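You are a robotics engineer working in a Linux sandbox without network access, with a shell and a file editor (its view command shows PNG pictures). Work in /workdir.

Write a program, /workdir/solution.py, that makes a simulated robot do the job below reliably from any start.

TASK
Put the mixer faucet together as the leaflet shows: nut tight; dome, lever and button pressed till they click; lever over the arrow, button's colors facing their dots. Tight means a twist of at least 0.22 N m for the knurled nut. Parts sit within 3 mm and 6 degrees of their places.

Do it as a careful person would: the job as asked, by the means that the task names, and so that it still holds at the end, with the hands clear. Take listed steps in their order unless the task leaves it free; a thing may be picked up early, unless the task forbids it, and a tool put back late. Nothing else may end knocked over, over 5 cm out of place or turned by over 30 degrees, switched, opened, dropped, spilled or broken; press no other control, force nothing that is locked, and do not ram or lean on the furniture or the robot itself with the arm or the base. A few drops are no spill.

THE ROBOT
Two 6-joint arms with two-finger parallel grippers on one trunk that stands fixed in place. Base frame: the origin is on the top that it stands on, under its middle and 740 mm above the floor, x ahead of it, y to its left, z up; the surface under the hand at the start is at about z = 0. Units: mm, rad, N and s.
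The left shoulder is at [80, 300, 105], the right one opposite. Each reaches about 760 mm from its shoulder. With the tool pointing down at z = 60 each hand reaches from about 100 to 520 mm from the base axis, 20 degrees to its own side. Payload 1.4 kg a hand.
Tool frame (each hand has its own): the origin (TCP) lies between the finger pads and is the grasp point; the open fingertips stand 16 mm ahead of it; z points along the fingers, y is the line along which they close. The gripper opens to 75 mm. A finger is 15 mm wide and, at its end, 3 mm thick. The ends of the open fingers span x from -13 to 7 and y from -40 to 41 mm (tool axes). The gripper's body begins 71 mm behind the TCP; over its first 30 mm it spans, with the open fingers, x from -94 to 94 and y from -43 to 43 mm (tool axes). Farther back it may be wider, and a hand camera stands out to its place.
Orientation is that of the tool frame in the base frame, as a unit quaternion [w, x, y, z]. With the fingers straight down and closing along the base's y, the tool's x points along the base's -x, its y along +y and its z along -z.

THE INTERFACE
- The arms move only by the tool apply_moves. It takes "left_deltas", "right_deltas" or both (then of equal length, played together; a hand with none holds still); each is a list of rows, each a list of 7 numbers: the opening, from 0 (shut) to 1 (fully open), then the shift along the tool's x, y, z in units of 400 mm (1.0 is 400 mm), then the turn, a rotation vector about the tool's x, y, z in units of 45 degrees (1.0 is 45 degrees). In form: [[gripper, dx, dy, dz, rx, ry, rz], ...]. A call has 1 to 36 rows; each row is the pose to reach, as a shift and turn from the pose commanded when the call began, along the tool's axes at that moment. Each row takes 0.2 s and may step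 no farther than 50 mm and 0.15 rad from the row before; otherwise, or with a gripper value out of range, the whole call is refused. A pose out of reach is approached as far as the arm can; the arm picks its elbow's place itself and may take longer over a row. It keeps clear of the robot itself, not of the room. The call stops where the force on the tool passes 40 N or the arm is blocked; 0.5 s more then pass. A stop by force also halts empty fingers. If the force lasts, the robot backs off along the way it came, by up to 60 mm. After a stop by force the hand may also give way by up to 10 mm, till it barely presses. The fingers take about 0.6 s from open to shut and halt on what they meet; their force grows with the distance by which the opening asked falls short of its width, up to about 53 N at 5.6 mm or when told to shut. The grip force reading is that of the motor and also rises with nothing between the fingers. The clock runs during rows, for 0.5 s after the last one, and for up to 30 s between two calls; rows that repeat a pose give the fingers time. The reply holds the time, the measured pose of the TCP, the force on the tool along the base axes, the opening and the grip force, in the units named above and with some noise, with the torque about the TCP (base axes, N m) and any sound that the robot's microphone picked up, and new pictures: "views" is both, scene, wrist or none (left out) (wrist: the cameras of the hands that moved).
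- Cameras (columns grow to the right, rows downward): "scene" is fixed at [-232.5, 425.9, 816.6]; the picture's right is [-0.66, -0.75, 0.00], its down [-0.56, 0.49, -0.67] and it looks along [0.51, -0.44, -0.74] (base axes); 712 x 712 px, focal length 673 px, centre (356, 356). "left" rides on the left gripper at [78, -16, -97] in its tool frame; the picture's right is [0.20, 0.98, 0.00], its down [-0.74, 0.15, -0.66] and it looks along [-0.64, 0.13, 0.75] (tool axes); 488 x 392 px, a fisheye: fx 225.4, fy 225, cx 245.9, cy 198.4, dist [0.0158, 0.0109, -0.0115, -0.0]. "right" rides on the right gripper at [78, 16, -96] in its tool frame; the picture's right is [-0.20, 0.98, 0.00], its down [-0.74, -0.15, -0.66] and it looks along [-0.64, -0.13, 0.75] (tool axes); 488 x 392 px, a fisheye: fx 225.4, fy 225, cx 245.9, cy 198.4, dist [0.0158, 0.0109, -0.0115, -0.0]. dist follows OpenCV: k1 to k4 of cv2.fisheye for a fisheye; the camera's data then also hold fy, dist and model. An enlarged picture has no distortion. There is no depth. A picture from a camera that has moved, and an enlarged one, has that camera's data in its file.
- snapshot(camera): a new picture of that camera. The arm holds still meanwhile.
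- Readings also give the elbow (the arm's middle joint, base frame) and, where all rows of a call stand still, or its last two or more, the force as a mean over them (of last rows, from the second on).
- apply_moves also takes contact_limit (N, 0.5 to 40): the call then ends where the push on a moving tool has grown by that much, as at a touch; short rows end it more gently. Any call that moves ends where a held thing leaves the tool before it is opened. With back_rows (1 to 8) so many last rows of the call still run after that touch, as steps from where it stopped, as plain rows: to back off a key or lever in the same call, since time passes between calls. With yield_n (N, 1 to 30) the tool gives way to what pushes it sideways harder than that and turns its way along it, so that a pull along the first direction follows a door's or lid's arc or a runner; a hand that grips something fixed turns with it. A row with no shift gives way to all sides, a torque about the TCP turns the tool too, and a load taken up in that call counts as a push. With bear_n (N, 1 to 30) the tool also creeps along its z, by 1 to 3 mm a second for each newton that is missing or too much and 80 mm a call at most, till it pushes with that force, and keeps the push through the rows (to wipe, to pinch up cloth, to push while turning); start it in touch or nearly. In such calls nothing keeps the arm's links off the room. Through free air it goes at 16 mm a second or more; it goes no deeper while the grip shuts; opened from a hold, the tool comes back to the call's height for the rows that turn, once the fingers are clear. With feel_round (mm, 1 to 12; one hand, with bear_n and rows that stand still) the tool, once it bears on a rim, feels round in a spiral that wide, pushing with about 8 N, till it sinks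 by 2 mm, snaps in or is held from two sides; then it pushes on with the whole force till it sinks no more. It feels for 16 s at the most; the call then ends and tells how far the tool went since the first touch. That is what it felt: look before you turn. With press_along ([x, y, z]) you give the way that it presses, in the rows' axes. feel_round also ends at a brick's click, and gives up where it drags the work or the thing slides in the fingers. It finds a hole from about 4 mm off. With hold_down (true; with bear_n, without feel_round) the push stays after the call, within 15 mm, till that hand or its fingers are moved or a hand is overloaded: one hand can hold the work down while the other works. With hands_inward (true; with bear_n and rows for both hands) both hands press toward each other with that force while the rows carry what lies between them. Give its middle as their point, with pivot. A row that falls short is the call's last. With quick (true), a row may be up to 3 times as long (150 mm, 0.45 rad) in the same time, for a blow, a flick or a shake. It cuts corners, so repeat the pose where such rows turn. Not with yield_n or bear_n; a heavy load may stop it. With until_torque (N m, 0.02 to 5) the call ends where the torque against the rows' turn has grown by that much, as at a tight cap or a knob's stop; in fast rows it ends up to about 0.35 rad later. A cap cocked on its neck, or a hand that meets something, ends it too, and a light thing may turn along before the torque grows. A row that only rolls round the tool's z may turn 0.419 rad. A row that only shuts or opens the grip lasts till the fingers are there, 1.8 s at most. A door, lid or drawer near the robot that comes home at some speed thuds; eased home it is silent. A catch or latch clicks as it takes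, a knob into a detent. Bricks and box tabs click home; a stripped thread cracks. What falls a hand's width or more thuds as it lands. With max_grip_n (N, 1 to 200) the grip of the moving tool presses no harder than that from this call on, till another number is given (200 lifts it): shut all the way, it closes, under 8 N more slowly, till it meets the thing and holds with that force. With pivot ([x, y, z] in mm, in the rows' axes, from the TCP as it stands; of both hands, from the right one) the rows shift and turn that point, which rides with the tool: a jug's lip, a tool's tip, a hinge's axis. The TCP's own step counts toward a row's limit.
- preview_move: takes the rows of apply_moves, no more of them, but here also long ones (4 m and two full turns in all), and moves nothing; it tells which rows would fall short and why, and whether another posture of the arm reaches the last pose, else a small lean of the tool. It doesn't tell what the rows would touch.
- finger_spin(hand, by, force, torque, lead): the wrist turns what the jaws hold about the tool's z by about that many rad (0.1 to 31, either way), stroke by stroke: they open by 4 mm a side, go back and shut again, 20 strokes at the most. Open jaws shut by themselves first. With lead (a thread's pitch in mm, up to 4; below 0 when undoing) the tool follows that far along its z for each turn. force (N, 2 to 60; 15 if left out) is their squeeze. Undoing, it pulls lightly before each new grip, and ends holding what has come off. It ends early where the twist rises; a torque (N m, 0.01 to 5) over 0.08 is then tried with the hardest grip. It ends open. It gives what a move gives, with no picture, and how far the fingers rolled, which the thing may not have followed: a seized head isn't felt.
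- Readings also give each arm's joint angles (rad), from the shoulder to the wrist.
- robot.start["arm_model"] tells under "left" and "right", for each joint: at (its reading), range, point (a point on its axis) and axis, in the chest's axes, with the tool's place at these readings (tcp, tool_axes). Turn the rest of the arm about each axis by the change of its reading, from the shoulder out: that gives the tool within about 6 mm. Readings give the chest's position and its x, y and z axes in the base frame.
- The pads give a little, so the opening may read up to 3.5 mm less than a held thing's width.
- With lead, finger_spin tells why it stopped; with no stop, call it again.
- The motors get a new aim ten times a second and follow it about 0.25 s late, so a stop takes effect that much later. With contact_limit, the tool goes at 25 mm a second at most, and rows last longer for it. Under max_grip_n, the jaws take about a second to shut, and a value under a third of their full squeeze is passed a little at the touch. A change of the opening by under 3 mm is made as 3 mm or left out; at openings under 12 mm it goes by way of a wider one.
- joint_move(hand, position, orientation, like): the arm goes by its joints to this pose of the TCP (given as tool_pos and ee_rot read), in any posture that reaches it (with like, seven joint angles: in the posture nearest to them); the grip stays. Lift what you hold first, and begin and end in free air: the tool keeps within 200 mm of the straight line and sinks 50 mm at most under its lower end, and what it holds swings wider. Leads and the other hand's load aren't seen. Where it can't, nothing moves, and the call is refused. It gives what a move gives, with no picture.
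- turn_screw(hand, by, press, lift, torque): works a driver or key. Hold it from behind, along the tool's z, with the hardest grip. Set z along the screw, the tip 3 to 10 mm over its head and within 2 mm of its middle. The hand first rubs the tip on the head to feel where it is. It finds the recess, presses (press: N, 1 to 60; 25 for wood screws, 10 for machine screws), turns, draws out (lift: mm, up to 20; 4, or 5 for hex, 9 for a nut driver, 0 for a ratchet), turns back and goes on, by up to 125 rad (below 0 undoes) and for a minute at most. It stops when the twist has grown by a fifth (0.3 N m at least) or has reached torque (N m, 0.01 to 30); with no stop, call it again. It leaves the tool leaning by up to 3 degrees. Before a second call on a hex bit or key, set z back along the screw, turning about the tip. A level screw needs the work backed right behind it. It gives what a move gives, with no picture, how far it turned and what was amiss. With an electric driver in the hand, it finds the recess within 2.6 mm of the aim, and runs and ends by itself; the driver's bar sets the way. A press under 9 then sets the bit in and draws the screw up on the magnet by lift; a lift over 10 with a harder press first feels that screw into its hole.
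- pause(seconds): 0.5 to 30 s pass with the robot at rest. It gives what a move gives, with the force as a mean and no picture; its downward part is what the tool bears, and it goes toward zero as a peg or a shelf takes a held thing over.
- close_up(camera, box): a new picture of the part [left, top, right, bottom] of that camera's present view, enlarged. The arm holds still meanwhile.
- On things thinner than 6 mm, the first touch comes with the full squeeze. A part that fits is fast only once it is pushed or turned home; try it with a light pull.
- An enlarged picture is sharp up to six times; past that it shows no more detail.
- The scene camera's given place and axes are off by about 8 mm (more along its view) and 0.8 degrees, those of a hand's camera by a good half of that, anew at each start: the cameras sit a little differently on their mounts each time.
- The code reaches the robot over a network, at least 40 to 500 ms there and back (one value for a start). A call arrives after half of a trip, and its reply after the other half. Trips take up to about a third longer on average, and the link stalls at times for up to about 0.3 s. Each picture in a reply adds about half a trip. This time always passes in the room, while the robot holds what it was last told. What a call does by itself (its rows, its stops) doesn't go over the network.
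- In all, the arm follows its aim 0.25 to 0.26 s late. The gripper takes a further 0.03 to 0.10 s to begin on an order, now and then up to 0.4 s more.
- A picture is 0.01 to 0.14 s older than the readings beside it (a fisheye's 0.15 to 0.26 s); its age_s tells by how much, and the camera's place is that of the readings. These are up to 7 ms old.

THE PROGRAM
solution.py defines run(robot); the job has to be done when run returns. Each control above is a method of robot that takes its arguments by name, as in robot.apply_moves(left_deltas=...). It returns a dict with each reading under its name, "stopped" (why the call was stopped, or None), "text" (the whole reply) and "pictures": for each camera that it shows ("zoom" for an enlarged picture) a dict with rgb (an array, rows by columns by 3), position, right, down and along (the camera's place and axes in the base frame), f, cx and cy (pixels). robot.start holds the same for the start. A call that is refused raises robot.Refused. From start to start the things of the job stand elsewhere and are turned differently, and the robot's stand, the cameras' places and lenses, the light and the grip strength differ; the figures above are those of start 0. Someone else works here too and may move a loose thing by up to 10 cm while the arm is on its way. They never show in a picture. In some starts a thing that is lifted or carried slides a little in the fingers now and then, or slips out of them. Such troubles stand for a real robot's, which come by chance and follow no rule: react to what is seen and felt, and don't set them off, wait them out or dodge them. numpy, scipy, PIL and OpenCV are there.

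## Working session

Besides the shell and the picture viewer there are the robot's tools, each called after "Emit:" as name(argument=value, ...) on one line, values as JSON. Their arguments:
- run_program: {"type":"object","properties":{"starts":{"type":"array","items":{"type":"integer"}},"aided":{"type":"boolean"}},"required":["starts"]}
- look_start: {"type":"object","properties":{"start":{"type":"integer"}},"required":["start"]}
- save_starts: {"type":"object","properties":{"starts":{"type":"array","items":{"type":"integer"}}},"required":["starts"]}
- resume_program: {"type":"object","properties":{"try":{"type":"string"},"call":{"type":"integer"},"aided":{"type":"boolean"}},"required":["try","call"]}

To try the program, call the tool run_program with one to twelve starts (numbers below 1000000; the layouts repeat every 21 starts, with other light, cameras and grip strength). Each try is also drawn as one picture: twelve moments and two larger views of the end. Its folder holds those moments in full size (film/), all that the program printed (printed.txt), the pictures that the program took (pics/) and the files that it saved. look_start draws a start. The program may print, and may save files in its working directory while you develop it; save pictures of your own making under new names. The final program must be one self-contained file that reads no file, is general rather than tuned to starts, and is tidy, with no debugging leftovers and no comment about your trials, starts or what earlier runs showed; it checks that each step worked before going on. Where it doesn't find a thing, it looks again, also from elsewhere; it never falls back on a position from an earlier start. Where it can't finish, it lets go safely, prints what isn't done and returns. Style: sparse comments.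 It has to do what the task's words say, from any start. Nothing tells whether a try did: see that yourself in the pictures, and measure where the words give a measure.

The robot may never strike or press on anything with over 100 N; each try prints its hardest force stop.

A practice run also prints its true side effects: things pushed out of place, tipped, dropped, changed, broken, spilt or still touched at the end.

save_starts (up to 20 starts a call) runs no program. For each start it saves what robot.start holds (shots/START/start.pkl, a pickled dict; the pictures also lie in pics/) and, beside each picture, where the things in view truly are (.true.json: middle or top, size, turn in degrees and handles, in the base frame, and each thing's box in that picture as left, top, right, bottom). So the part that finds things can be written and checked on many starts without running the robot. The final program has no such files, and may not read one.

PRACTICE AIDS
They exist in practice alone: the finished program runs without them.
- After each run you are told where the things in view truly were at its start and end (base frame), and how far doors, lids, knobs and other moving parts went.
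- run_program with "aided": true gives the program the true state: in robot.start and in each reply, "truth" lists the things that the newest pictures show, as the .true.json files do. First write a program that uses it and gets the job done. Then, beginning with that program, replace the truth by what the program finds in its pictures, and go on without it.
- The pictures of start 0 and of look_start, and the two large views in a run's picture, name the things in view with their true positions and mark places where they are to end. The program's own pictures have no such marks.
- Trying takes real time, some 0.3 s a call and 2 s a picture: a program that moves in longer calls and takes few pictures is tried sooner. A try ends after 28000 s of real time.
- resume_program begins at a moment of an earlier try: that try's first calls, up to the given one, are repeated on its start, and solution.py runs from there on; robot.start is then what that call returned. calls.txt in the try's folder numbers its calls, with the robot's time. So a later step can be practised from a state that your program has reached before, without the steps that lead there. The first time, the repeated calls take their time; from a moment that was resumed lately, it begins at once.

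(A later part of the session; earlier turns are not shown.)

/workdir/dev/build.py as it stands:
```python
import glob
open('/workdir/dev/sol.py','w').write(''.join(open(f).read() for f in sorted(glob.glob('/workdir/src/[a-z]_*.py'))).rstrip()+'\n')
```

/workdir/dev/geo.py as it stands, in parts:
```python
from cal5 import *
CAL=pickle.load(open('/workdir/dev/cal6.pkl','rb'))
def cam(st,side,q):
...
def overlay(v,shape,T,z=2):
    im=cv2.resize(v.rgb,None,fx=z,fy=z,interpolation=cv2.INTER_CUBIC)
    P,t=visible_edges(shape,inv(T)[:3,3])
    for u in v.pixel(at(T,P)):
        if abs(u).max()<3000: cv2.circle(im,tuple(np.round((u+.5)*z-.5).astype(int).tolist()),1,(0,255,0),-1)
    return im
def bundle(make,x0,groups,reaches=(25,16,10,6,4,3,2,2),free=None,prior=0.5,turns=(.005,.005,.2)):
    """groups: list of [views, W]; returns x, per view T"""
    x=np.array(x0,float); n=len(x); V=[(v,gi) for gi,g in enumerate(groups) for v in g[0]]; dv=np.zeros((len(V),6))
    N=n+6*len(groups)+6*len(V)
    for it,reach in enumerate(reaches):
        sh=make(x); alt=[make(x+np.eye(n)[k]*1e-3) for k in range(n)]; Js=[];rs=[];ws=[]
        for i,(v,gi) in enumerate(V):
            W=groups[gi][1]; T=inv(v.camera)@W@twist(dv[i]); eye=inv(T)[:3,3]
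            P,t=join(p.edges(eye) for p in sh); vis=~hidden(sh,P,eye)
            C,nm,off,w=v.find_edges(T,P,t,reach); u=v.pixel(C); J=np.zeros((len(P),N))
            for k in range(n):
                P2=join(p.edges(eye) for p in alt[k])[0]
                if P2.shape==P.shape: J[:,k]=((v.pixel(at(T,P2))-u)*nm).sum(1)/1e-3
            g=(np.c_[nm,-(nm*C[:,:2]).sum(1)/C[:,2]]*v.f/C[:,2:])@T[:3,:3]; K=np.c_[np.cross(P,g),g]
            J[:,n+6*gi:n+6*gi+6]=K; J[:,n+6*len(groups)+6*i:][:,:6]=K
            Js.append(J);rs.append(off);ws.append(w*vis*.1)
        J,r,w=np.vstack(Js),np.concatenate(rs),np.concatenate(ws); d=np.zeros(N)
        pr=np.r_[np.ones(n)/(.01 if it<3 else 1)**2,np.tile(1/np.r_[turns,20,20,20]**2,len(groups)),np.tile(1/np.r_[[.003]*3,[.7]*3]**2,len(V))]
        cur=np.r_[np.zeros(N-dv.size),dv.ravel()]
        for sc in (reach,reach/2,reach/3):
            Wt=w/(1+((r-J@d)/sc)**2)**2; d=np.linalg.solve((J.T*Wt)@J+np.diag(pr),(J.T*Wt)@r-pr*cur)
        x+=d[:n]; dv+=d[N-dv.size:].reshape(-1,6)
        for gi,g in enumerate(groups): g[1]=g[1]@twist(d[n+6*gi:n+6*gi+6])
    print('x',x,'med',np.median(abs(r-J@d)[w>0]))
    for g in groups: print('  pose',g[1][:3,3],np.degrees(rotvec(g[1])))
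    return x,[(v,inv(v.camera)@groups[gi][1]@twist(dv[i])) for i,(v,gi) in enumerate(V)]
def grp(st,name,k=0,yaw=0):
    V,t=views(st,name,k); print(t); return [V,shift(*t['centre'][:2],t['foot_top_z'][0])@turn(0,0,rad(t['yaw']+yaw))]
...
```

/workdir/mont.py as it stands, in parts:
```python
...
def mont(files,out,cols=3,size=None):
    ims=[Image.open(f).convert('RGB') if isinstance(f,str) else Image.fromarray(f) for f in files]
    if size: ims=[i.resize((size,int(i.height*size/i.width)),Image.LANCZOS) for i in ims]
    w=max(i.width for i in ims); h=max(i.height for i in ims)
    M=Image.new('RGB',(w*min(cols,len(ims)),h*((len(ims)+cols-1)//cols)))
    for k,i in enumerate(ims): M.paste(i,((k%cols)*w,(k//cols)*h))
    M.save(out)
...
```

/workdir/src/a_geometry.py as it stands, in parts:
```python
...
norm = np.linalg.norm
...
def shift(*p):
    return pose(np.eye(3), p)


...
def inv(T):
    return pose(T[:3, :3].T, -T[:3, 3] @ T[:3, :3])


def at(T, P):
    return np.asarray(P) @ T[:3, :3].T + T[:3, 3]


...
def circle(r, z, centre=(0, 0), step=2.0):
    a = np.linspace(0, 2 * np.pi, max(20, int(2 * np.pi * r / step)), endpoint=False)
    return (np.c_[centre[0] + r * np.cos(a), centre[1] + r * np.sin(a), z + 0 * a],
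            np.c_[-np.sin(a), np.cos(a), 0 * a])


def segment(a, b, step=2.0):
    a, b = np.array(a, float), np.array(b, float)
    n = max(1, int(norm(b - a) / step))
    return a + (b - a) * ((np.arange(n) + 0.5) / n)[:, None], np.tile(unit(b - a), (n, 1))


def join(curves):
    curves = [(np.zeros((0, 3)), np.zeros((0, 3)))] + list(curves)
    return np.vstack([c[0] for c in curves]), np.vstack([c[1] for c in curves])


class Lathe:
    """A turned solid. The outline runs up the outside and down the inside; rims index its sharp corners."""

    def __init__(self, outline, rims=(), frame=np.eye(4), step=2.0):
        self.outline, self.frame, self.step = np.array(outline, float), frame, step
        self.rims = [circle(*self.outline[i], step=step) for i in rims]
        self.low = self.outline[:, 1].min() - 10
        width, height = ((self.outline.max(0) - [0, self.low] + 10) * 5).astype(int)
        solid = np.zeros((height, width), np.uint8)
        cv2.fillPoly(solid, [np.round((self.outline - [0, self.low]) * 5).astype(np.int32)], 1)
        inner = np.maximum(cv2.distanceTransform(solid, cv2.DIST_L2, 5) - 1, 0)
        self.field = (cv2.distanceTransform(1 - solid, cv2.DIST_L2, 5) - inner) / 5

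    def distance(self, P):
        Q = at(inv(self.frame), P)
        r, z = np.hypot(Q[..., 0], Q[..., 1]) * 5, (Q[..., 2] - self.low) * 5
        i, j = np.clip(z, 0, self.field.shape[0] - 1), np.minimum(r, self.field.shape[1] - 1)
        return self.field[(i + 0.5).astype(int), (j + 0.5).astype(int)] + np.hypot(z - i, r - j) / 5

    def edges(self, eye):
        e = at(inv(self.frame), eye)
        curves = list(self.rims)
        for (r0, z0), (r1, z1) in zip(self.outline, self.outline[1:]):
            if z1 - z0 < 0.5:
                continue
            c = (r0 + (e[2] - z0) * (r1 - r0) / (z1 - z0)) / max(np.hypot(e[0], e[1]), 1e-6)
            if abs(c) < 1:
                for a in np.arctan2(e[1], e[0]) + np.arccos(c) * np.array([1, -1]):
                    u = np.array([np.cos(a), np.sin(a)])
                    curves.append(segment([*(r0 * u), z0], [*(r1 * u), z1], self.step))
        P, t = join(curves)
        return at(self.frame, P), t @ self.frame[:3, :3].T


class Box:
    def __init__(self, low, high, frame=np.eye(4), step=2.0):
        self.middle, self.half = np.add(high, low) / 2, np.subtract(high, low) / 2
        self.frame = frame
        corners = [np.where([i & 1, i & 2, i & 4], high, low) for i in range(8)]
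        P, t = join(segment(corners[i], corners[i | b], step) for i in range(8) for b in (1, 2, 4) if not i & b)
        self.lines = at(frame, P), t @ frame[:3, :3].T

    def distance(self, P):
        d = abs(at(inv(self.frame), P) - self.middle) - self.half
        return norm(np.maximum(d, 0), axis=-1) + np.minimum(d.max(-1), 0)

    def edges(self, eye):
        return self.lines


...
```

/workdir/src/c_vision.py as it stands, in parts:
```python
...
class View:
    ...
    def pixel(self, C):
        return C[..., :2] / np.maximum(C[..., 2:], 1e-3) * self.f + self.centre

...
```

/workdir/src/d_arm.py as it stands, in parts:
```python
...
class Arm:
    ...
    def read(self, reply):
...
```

View /workdir/pics/m.png

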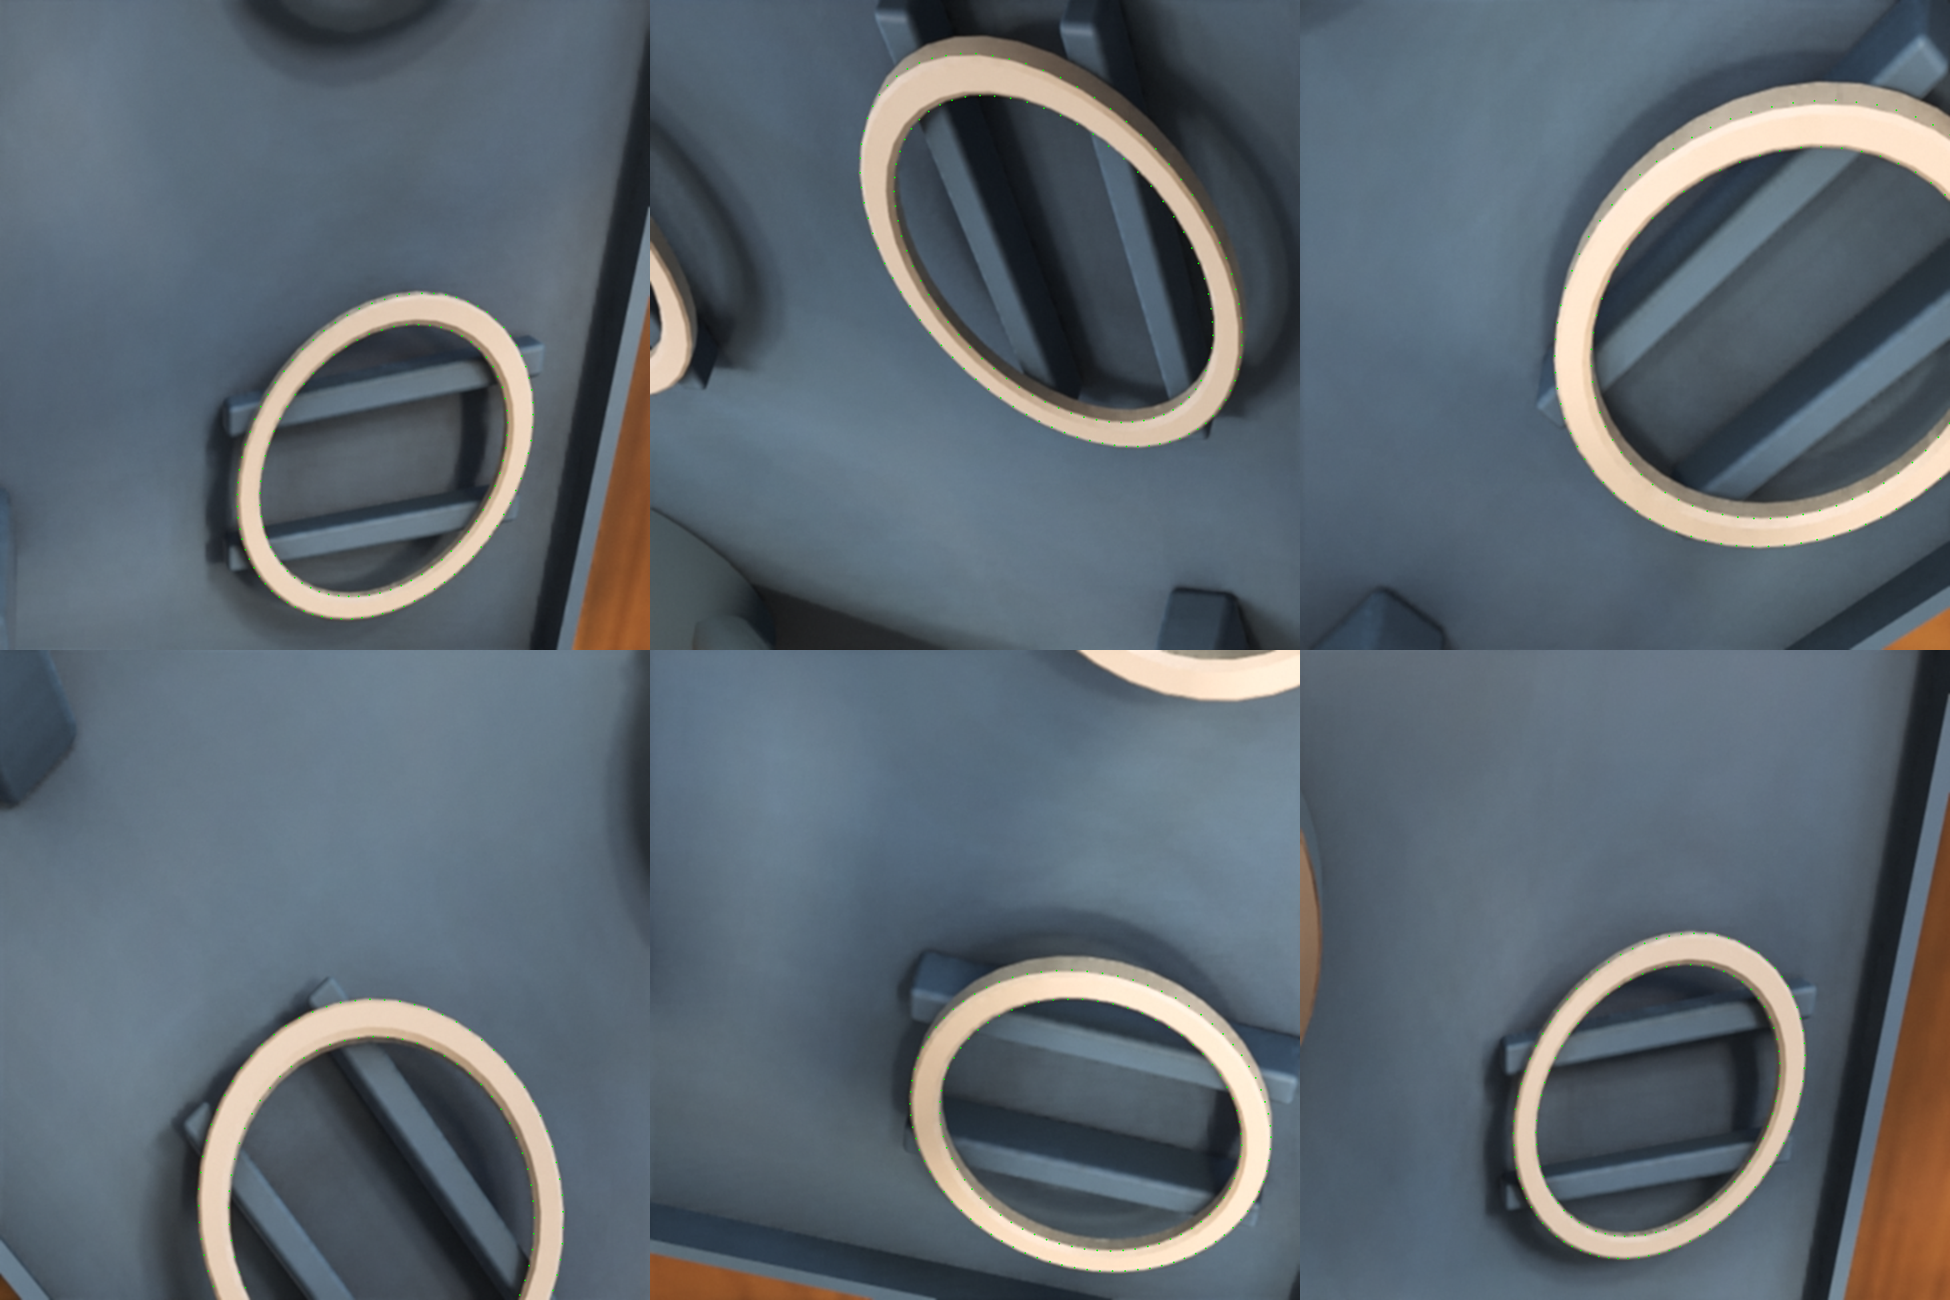

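```bash
cd /workdir/dev; sed -i 's/np.round((u+.5)\*z-.5).astype(int).tolist()),1,/np.round((u+.5)*z-.5).astype(int).tolist()),2,/; s/(.01 if it<3 else 1)/(.001 if reach>4 else .3)/' geo.py; cat > g1.py <<'E'
from geo import *
mk1=lambda x:[Lathe([(x[0],0),(x[0],x[1]),(x[2],x[1]),(x[2],0)],[0,1,2,3])]
G=[grp(4,'glide ring',0),grp(4,'glide ring',1),grp(9,'glide ring',0),grp(9,'glide ring',1)]
x,VT=bundle(mk1,[25.5,4,21.7],G,reaches=(20,16,10,6,4,3,2,2,2))
mk2=lambda x:[Lathe([(x[0],0),(x[0],x[3]),(x[4],x[1]),(x[2],x[1]),(x[2],0)],[0,2,3,4])]
G=[grp(4,'foot ring'),grp(9,'foot ring')]
y,VT2=bundle(mk2,[28,11,21.7,6,26],G,reaches=(20,16,10,6,4,4,3,2,2,2))
mont([overlay(v,mk1(x),T) for v,T in VT[1:4]]+[overlay(v,mk2(y),T) for v,T in VT2[1:10:3]],'../pics/m.png',3,650)
E
python3 g1.py
```

```text
{'name': 'glide ring', 'centre': [294.0, 435.0, 15.0], 'size': [50.0, 50.0, 4.0], 'yaw': -92.0, 'tilt': 0, 'foot_top_z': [13.0, 17.0]}
{'name': 'glide ring', 'centre': [292.0, 347.0, 15.0], 'size': [50.0, 50.0, 4.0], 'yaw': -92.0, 'tilt': 0, 'foot_top_z': [13.0, 17.0]}
{'name': 'glide ring', 'centre': [278.0, 260.0, 15.0], 'size': [50.0, 50.0, 4.0], 'yaw': -90.0, 'tilt': 0, 'foot_top_z': [13.0, 17.0]}
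{'name': 'glide ring', 'centre': [278.0, 172.0, 15.0], 'size': [50.0, 50.0, 4.0], 'yaw': -90.0, 'tilt': 0, 'foot_top_z': [13.0, 17.0]}
x [26.03  4.   21.82] med 0.4408934678763674
  pose [294.53 434.06  12.13] [  0.27  -0.23 -92.  ]
  pose [291.85 346.31  11.71] [  0.04  -0.13 -92.  ]
  pose [276.76 260.34  13.64] [  0.21  -0.12 -90.  ]
  pose [276.93 172.45  13.66] [  0.01  -0.21 -90.  ]
{'name': 'foot ring', 'centre': [177.0, 396.0, 6.0], 'size': [56.0, 56.0, 11.0], 'yaw': 97.0, 'tilt': 0, 'foot_top_z': [0.0, 11.0]}
{'name': 'foot ring', 'centre': [225.0, 356.0, 6.0], 'size': [56.0, 56.0, 11.0], 'yaw': 55.0, 'tilt': 0, 'foot_top_z': [0.0, 11.0]}
x [29.04  9.85 21.77  6.   26.49] med 0.19089471178671955
  pose [177.35 394.93   1.23] [-0.04 -0.09 97.  ]
  pose [223.95 356.46   3.21] [ 0.03 -0.09 55.  ]
```

View /workdir/pics/m.png

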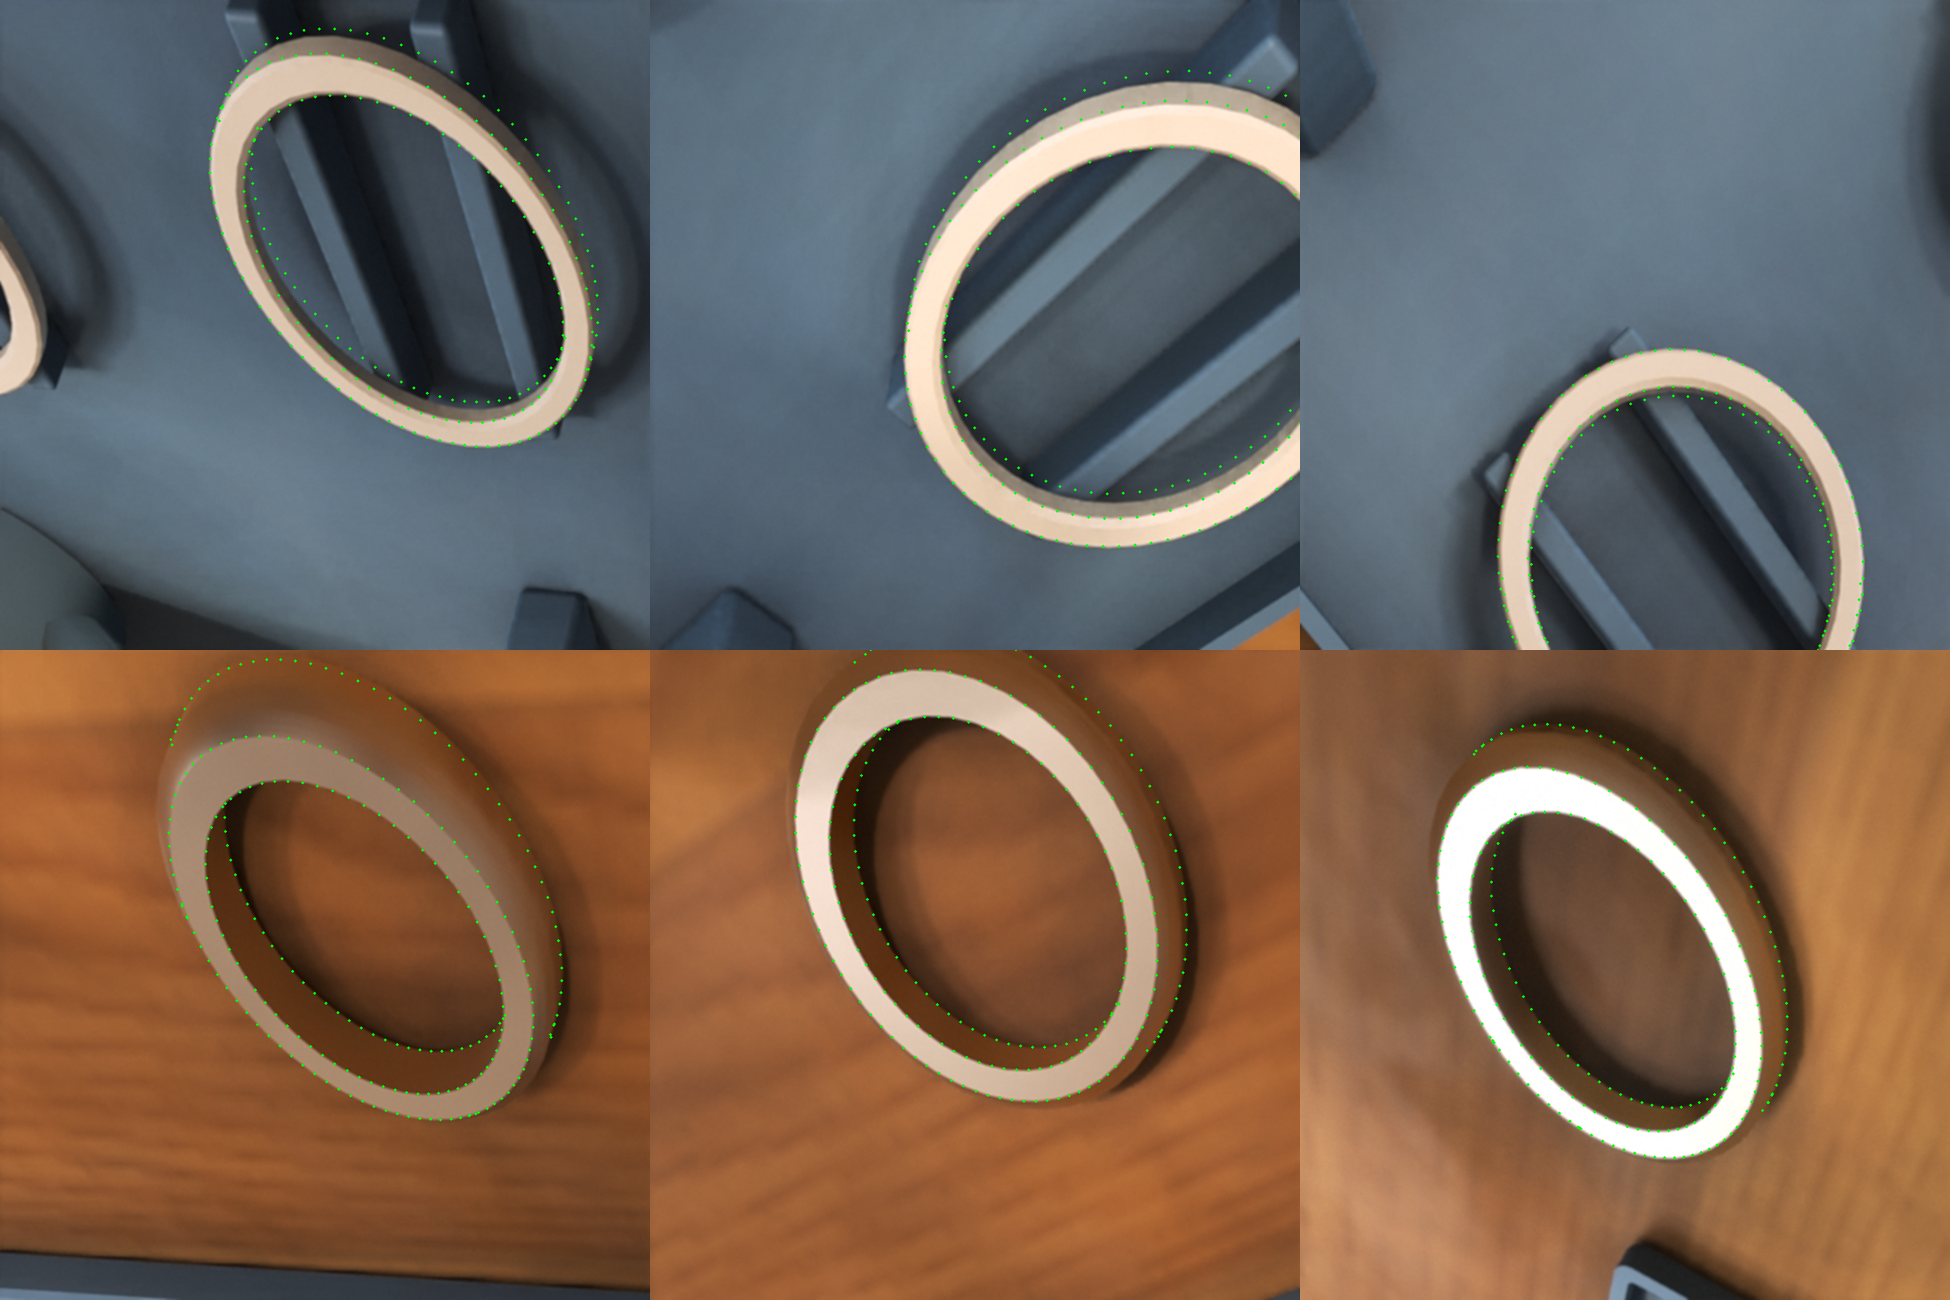

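```bash
cd /workdir/dev; cat > g2.py <<'E'
from geo import *
mk1=lambda x:[Lathe([(x[0],0),(x[0],x[1]),(x[2],x[1]),(x[2],0)],[0,1,2,3])]
G=[grp(4,'glide ring',0),grp(4,'glide ring',1),grp(9,'glide ring',0),grp(9,'glide ring',1)]
x,VT=bundle(mk1,[26,3,21.8],G,reaches=(20,16,10,6,4,3,2,2,2))
nut=lambda x:[Lathe([(x[0],0),(x[0],x[1]),(x[2],x[1]),(x[2],x[3]),(x[4],x[3]),(x[4],15),(20,15),(20,0)],[0,1,2,3,4])]
x,VT=bundle(nut,[26,20,19,27,11.5],[grp(4,'knurled nut'),grp(9,'knurled nut')],reaches=(20,16,10,6,4,4,4,4,3,2,2,2))
I=[overlay(v,nut(x),T) for v,T in VT[1:10:3]]
dome=lambda x:[Lathe([(x[0],0),(x[0],x[1]),(x[2],12),(x[3],16),(x[4],x[5]),(x[4],x[6]),(20,10),(20,0)],[0,4,5])]
x,VT=bundle(dome,[26,7,24,19,12,18,15],[grp(4,'dome cover'),grp(9,'dome cover')],reaches=(20,16,10,6,4,4,4,4,3,2,2,2))
I+=[overlay(v,dome(x),T) for v,T in VT[1:10:3]]
btn=lambda x:[Lathe([(x[0],0),(x[0],x[1]),(x[2],x[3]),(0,x[3]),(0,0)],[0,1,2],step=1)]
x,VT=bundle(btn,[7.5,12,6.8,13],[grp(4,'hot and cold button'),grp(9,'hot and cold button')],reaches=(40,30,20,16,10,6,4,4,4,4,3,2,2,2))
I+=[overlay(v,btn(x),T) for v,T in VT[1:10:3]]
mont(I,'../pics/m.png',3,600)
E
python3 g2.py
```

```text
{'name': 'glide ring', 'centre': [294.0, 435.0, 15.0], 'size': [50.0, 50.0, 4.0], 'yaw': -92.0, 'tilt': 0, 'foot_top_z': [13.0, 17.0]}
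{'name': 'glide ring', 'centre': [292.0, 347.0, 15.0], 'size': [50.0, 50.0, 4.0], 'yaw': -92.0, 'tilt': 0, 'foot_top_z': [13.0, 17.0]}
{'name': 'glide ring', 'centre': [278.0, 260.0, 15.0], 'size': [50.0, 50.0, 4.0], 'yaw': -90.0, 'tilt': 0, 'foot_top_z': [13.0, 17.0]}
{'name': 'glide ring', 'centre': [278.0, 172.0, 15.0], 'size': [50.0, 50.0, 4.0], 'yaw': -90.0, 'tilt': 0, 'foot_top_z': [13.0, 17.0]}
x [26.07  2.51 21.85] med 0.34745871623301666
  pose [294.51 434.11  13.51] [  0.24  -0.21 -92.  ]
  pose [291.83 346.34  13.1 ] [  0.11  -0.12 -92.  ]
  pose [276.72 260.31  15.11] [  0.13  -0.15 -90.  ]
  pose [276.92 172.46  15.08] [  0.04  -0.15 -90.  ]
{'name': 'knurled nut', 'centre': [363.0, -198.0, 18.0], 'size': [52.0, 52.0, 27.0], 'yaw': -87.0, 'tilt': 0, 'foot_top_z': [4.0, 31.0]}
{'name': 'knurled nut', 'centre': [362.0, -398.0, 18.0], 'size': [52.0, 52.0, 27.0], 'yaw': -90.0, 'tilt': 0, 'foot_top_z': [4.0, 31.0]}
x [26.62 19.99 20.09 26.86 11.81] med 0.7221641586304406
  pose [ 363.88 -197.11    3.64] [  0.73  -0.7  -87.  ]
  pose [ 363.21 -399.02    4.04] [  0.72  -0.29 -89.99]
{'name': 'dome cover', 'centre': [368.0, -286.0, 13.0], 'size': [52.0, 52.0, 18.0], 'yaw': -87.0, 'tilt': 0, 'foot_top_z': [4.0, 22.0]}
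{'name': 'dome cover', 'centre': [362.0, -486.0, 13.0], 'size': [52.0, 52.0, 18.0], 'yaw': -90.0, 'tilt': 0, 'foot_top_z': [4.0, 22.0]}
x [26.98  6.91 23.81 18.97 12.69 17.96 15.47] med 0.2597262243980859
  pose [ 368.9  -285.36    4.  ] [ -0.17  -0.17 -87.  ]
  pose [ 362.89 -487.61    4.4 ] [  0.23  -0.38 -90.  ]
{'name': 'hot and cold button', 'centre': [111.0, -180.0, 7.0], 'size': [15.0, 15.0, 13.0], 'yaw': 58.0, 'tilt': 0, 'foot_top_z': [0.0, 13.0]}
{'name': 'hot and cold button', 'centre': [198.0, -374.0, 7.0], 'size': [15.0, 15.0, 13.0], 'yaw': -87.0, 'tilt': 0, 'foot_top_z': [0.0, 13.0]}
x [ 7.53 12.    6.6  12.9 ] med 0.4275545063553281
  pose [ 111.65 -179.08   -0.24] [ 0.04 -0.38 58.  ]
  pose [ 199.24 -375.23    1.7 ] [  0.24  -0.16 -86.99]
```

View /workdir/pics/m.png

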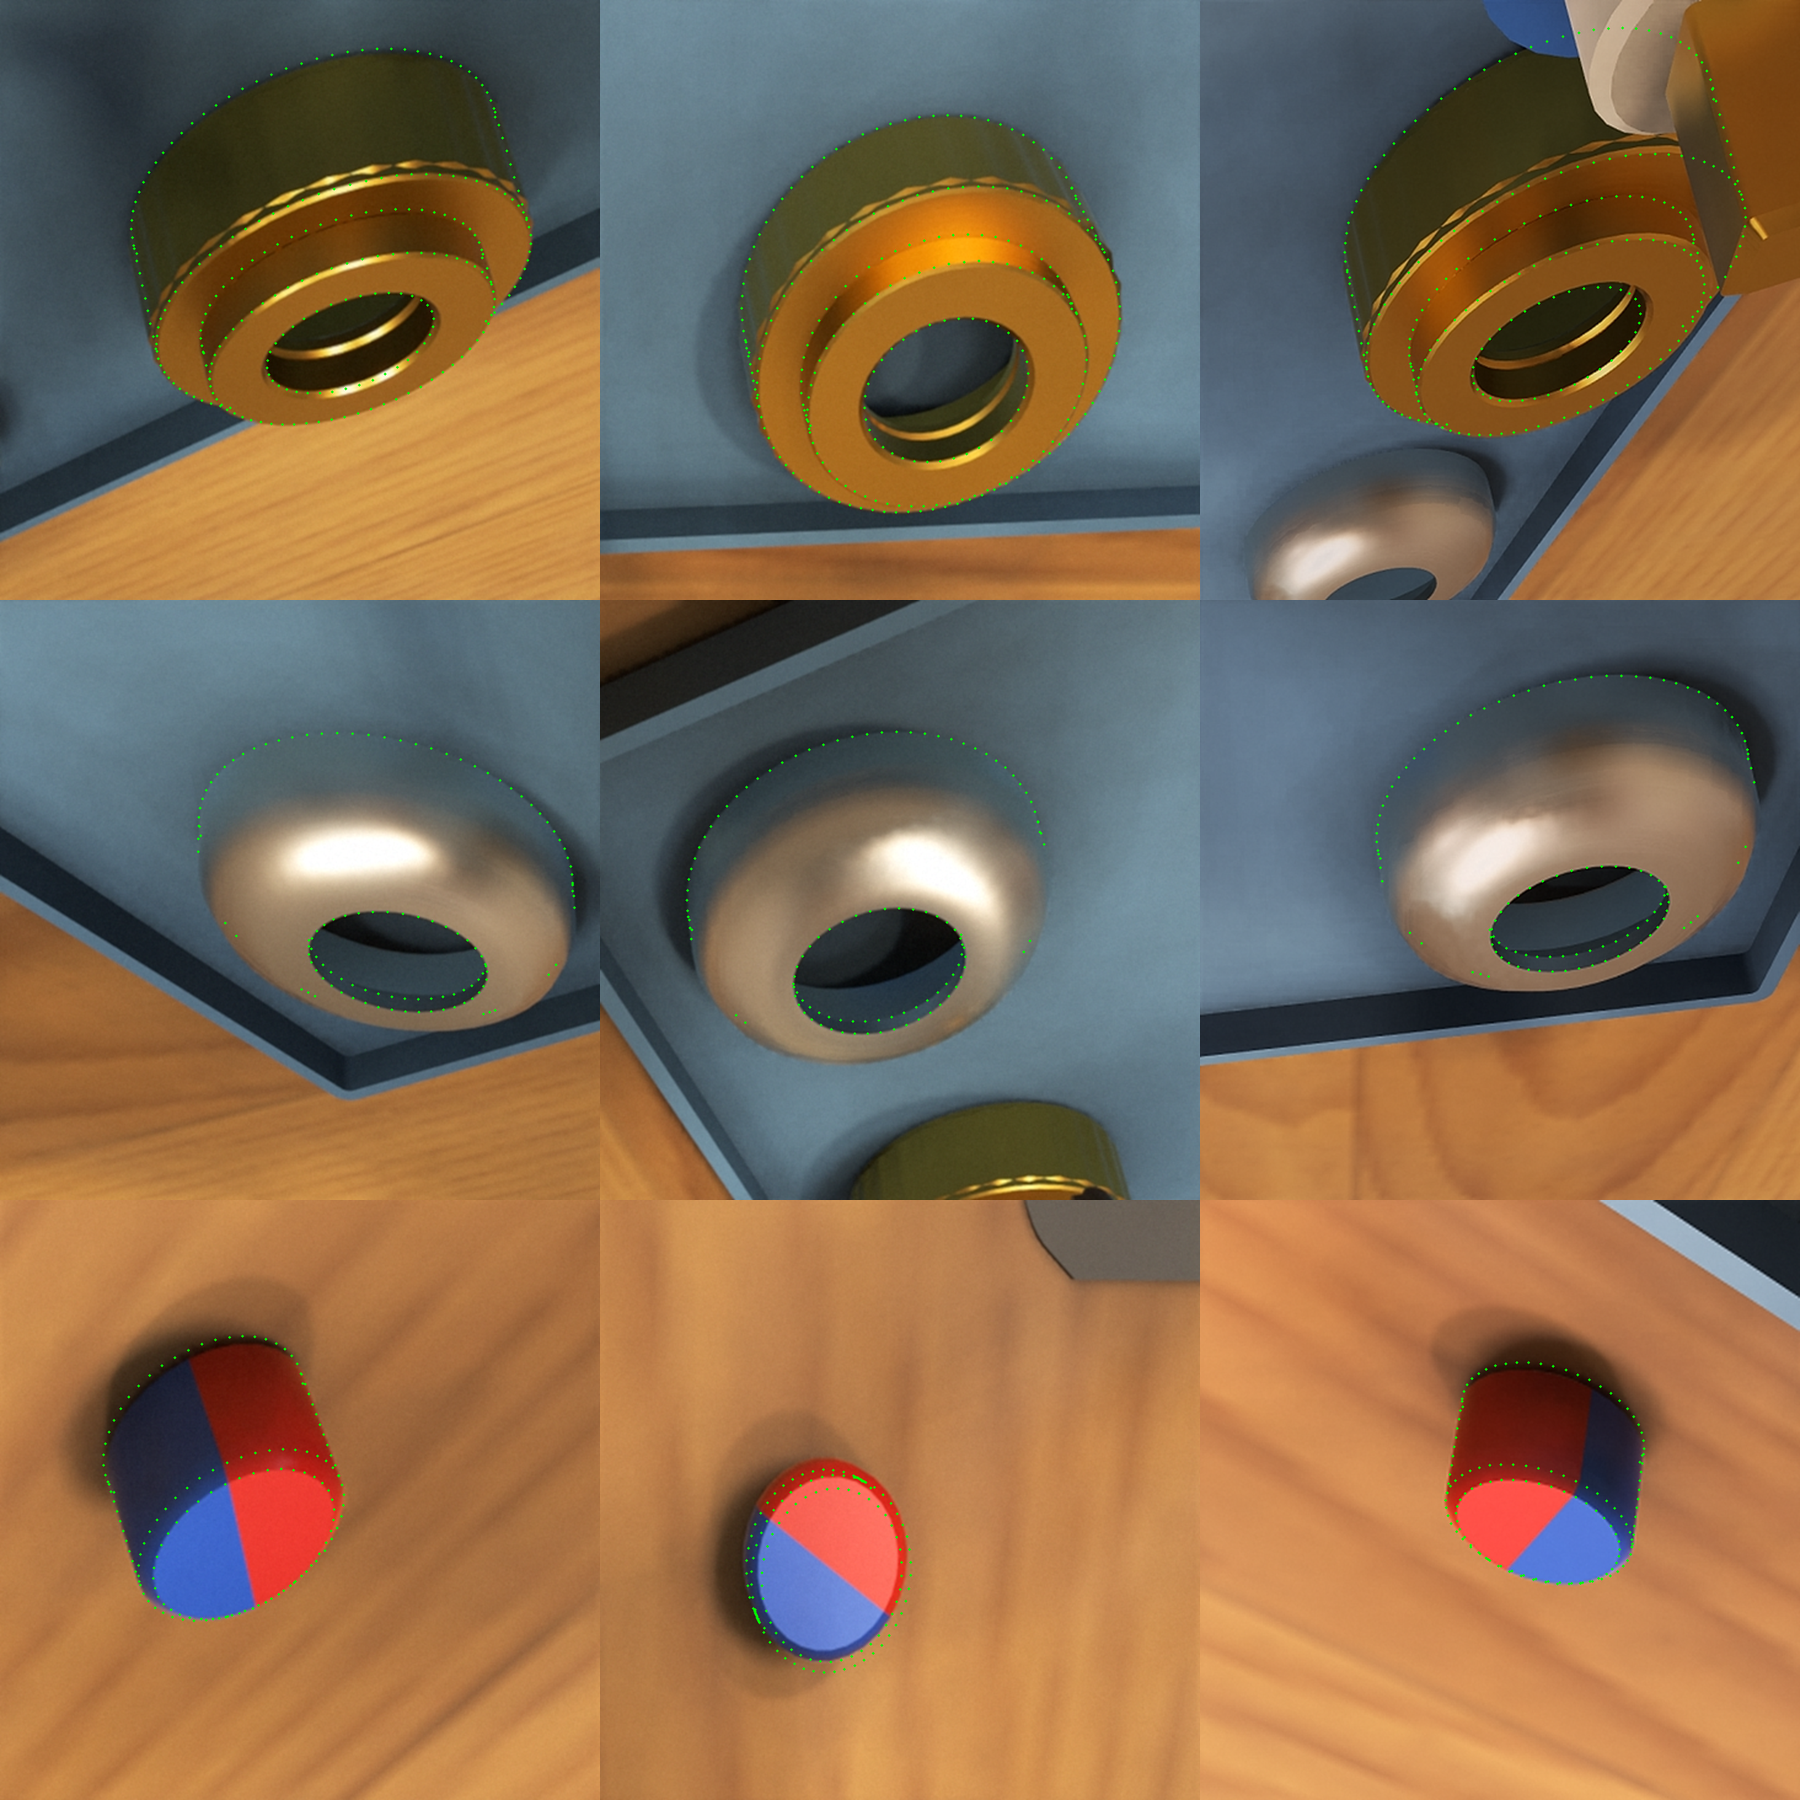

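```bash
cd /workdir; python3 - <<'E'
import re
s=open('src/a_geometry.py').read()
a=s.index('class Lathe:'); b=s.index('class Box:')
s=s[:a]+'''class Lathe:
    """A turned solid. The outline runs up the outside and down the inside; rims index its sharp corners."""

    def __init__(self, outline, rims=(), frame=np.eye(4), step=2.0):
        self.outline, self.rims, self.frame, self.step = np.array(outline, float), rims, frame, step
        self.circles = [circle(r, z, step=step) for r, z in self.outline]
        self.low = self.outline[:, 1].min() - 10
        width, height = ((self.outline.max(0) - [0, self.low] + 10) * 5).astype(int)
        solid = np.zeros((height, width), np.uint8)
        cv2.fillPoly(solid, [np.round((self.outline - [0, self.low]) * 5).astype(np.int32)], 1)
        inner = np.maximum(cv2.distanceTransform(solid, cv2.DIST_L2, 5) - 1, 0)
        self.field = (cv2.distanceTransform(1 - solid, cv2.DIST_L2, 5) - inner) / 5

    def distance(self, P):
        Q = at(inv(self.frame), P)
        r, z = np.hypot(Q[..., 0], Q[..., 1]) * 5, (Q[..., 2] - self.low) * 5
        i, j = np.clip(z, 0, self.field.shape[0] - 1), np.minimum(r, self.field.shape[1] - 1)
        return self.field[(i + 0.5).astype(int), (j + 0.5).astype(int)] + np.hypot(z - i, r - j) / 5

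    def edges(self, eye):
        e = at(inv(self.frame), eye)
        sides = np.roll(self.outline, -1, 0) - self.outline
        curves = []
        for i, ((r, z), (dr, dz), (P, t)) in enumerate(zip(self.outline, sides, self.circles)):
            if r > 0:
                out = P[:, :2] @ e[:2] / r - r
                before, after = (side[1] * out > side[0] * (e[2] - z) for side in (sides[i - 1], sides[i]))
                convex = sides[i - 1, 0] * dz > sides[i - 1, 1] * dr
                keep = before | after if i in self.rims else (before != after) & convex
                curves.append((P[keep], t[keep]))
            c = (r + (e[2] - z) * dr / dz) / max(np.hypot(e[0], e[1]), 1e-6) if dz > 0.5 else 1
            if abs(c) < 1:
                for a in np.arctan2(e[1], e[0]) + np.arccos(c) * np.array([1, -1]):
                    u = np.array([np.cos(a), np.sin(a)])
                    curves.append(segment([*(r * u), z], [*((r + dr) * u), z + dz], self.step))
        P, t = join(curves)
        return at(self.frame, P), t @ self.frame[:3, :3].T


'''+s[b:]
open('src/a_geometry.py','w').write(s)
E
cd dev; python3 build.py; python3 - <<'E'
s=open('geo.py').read()
s=s.replace("""                if P2.shape==P.shape: J[:,k]=((v.pixel(at(T,P2))-u)*nm).sum(1)/1e-3""","""                if P2.shape!=P.shape: P2=P2[cKDTree(P2).query(P)[1]]
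                J[:,k]=np.where(norm(P2-P,axis=1)<.05,((v.pixel(at(T,P2))-u)*nm).sum(1)/1e-3,0)""").replace("from cal5 import *","from cal5 import *\nfrom scipy.spatial import cKDTree")
open('geo.py','w').write(s)
E
cat > g3.py <<'E'
from geo import *
car=lambda x:[Lathe([(x[0],0),(x[0],x[1]),(x[2],x[1]),(x[2],x[3]),(0,x[3]),(0,0)],[0,1,2,3]),Box([-x[4],-x[4],55],[x[4],x[4],x[5]]),Box([-x[6],-x[7],x[8]],[-16,x[7],x[9]])]
G=[grp(4,'valve cartridge',yaw=90),grp(9,'valve cartridge',yaw=90)]
x=[17,40,11,57,4.5,76,22,3,24,32]
x,VT=bundle(car,x,G,reaches=(10,6))
I=[overlay(v,car(x),T) for v,T in VT]
lev=lambda x:[Lathe([(x[0],0),(x[0],x[1]),(x[2],x[3]),(x[4],x[3]),(x[4],x[5]),(0,x[5]),(0,0)],[0,2,3,4]),Box([-x[6],-x[7],x[8]],[-15,x[7],x[9]])]
G=[grp(9,'faucet lever',yaw=90)]; G[0][1]=G[0][1]@shift(37.5,0,0)
x=[17,28,15.5,30,8,24,92,8,20,28]
x,VT=bundle(lev,x,G,reaches=(10,6))
I+=[overlay(v,lev(x),T) for v,T in VT]
mont(I,'../pics/m.png',5,400)
E
python3 g3.py
```

```text
{'name': 'valve cartridge', 'centre': [333.0, -116.0, 42.0], 'size': [35.0, 39.0, 76.0], 'yaw': -146.0, 'tilt': 0, 'foot_top_z': [4.0, 80.0]}
{'name': 'valve cartridge', 'centre': [337.0, -322.0, 42.0], 'size': [35.0, 39.0, 76.0], 'yaw': -162.0, 'tilt': 0, 'foot_top_z': [4.0, 80.0]}
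x [17.  40.  11.  57.   4.5 76.  22.   3.  24.  32. ] med 1.359490589067347
  pose [ 333.73 -116.62    3.33] [ -0.14  -0.35 -54.47]
  pose [ 337.95 -323.03    3.27] [ -0.46  -0.4  -69.29]
{'name': 'faucet lever', 'centre': [278.0, -451.0, 19.0], 'size': [34.0, 109.0, 30.0], 'yaw': 0.0, 'tilt': 0, 'foot_top_z': [4.0, 34.0]}
x [17.  28.  15.5 30.   8.  24.  92.   8.  20.  28. ] med 1.2134053153501236
  pose [ 278.74 -413.8     4.28] [ 0.42 -0.09 89.67]
```

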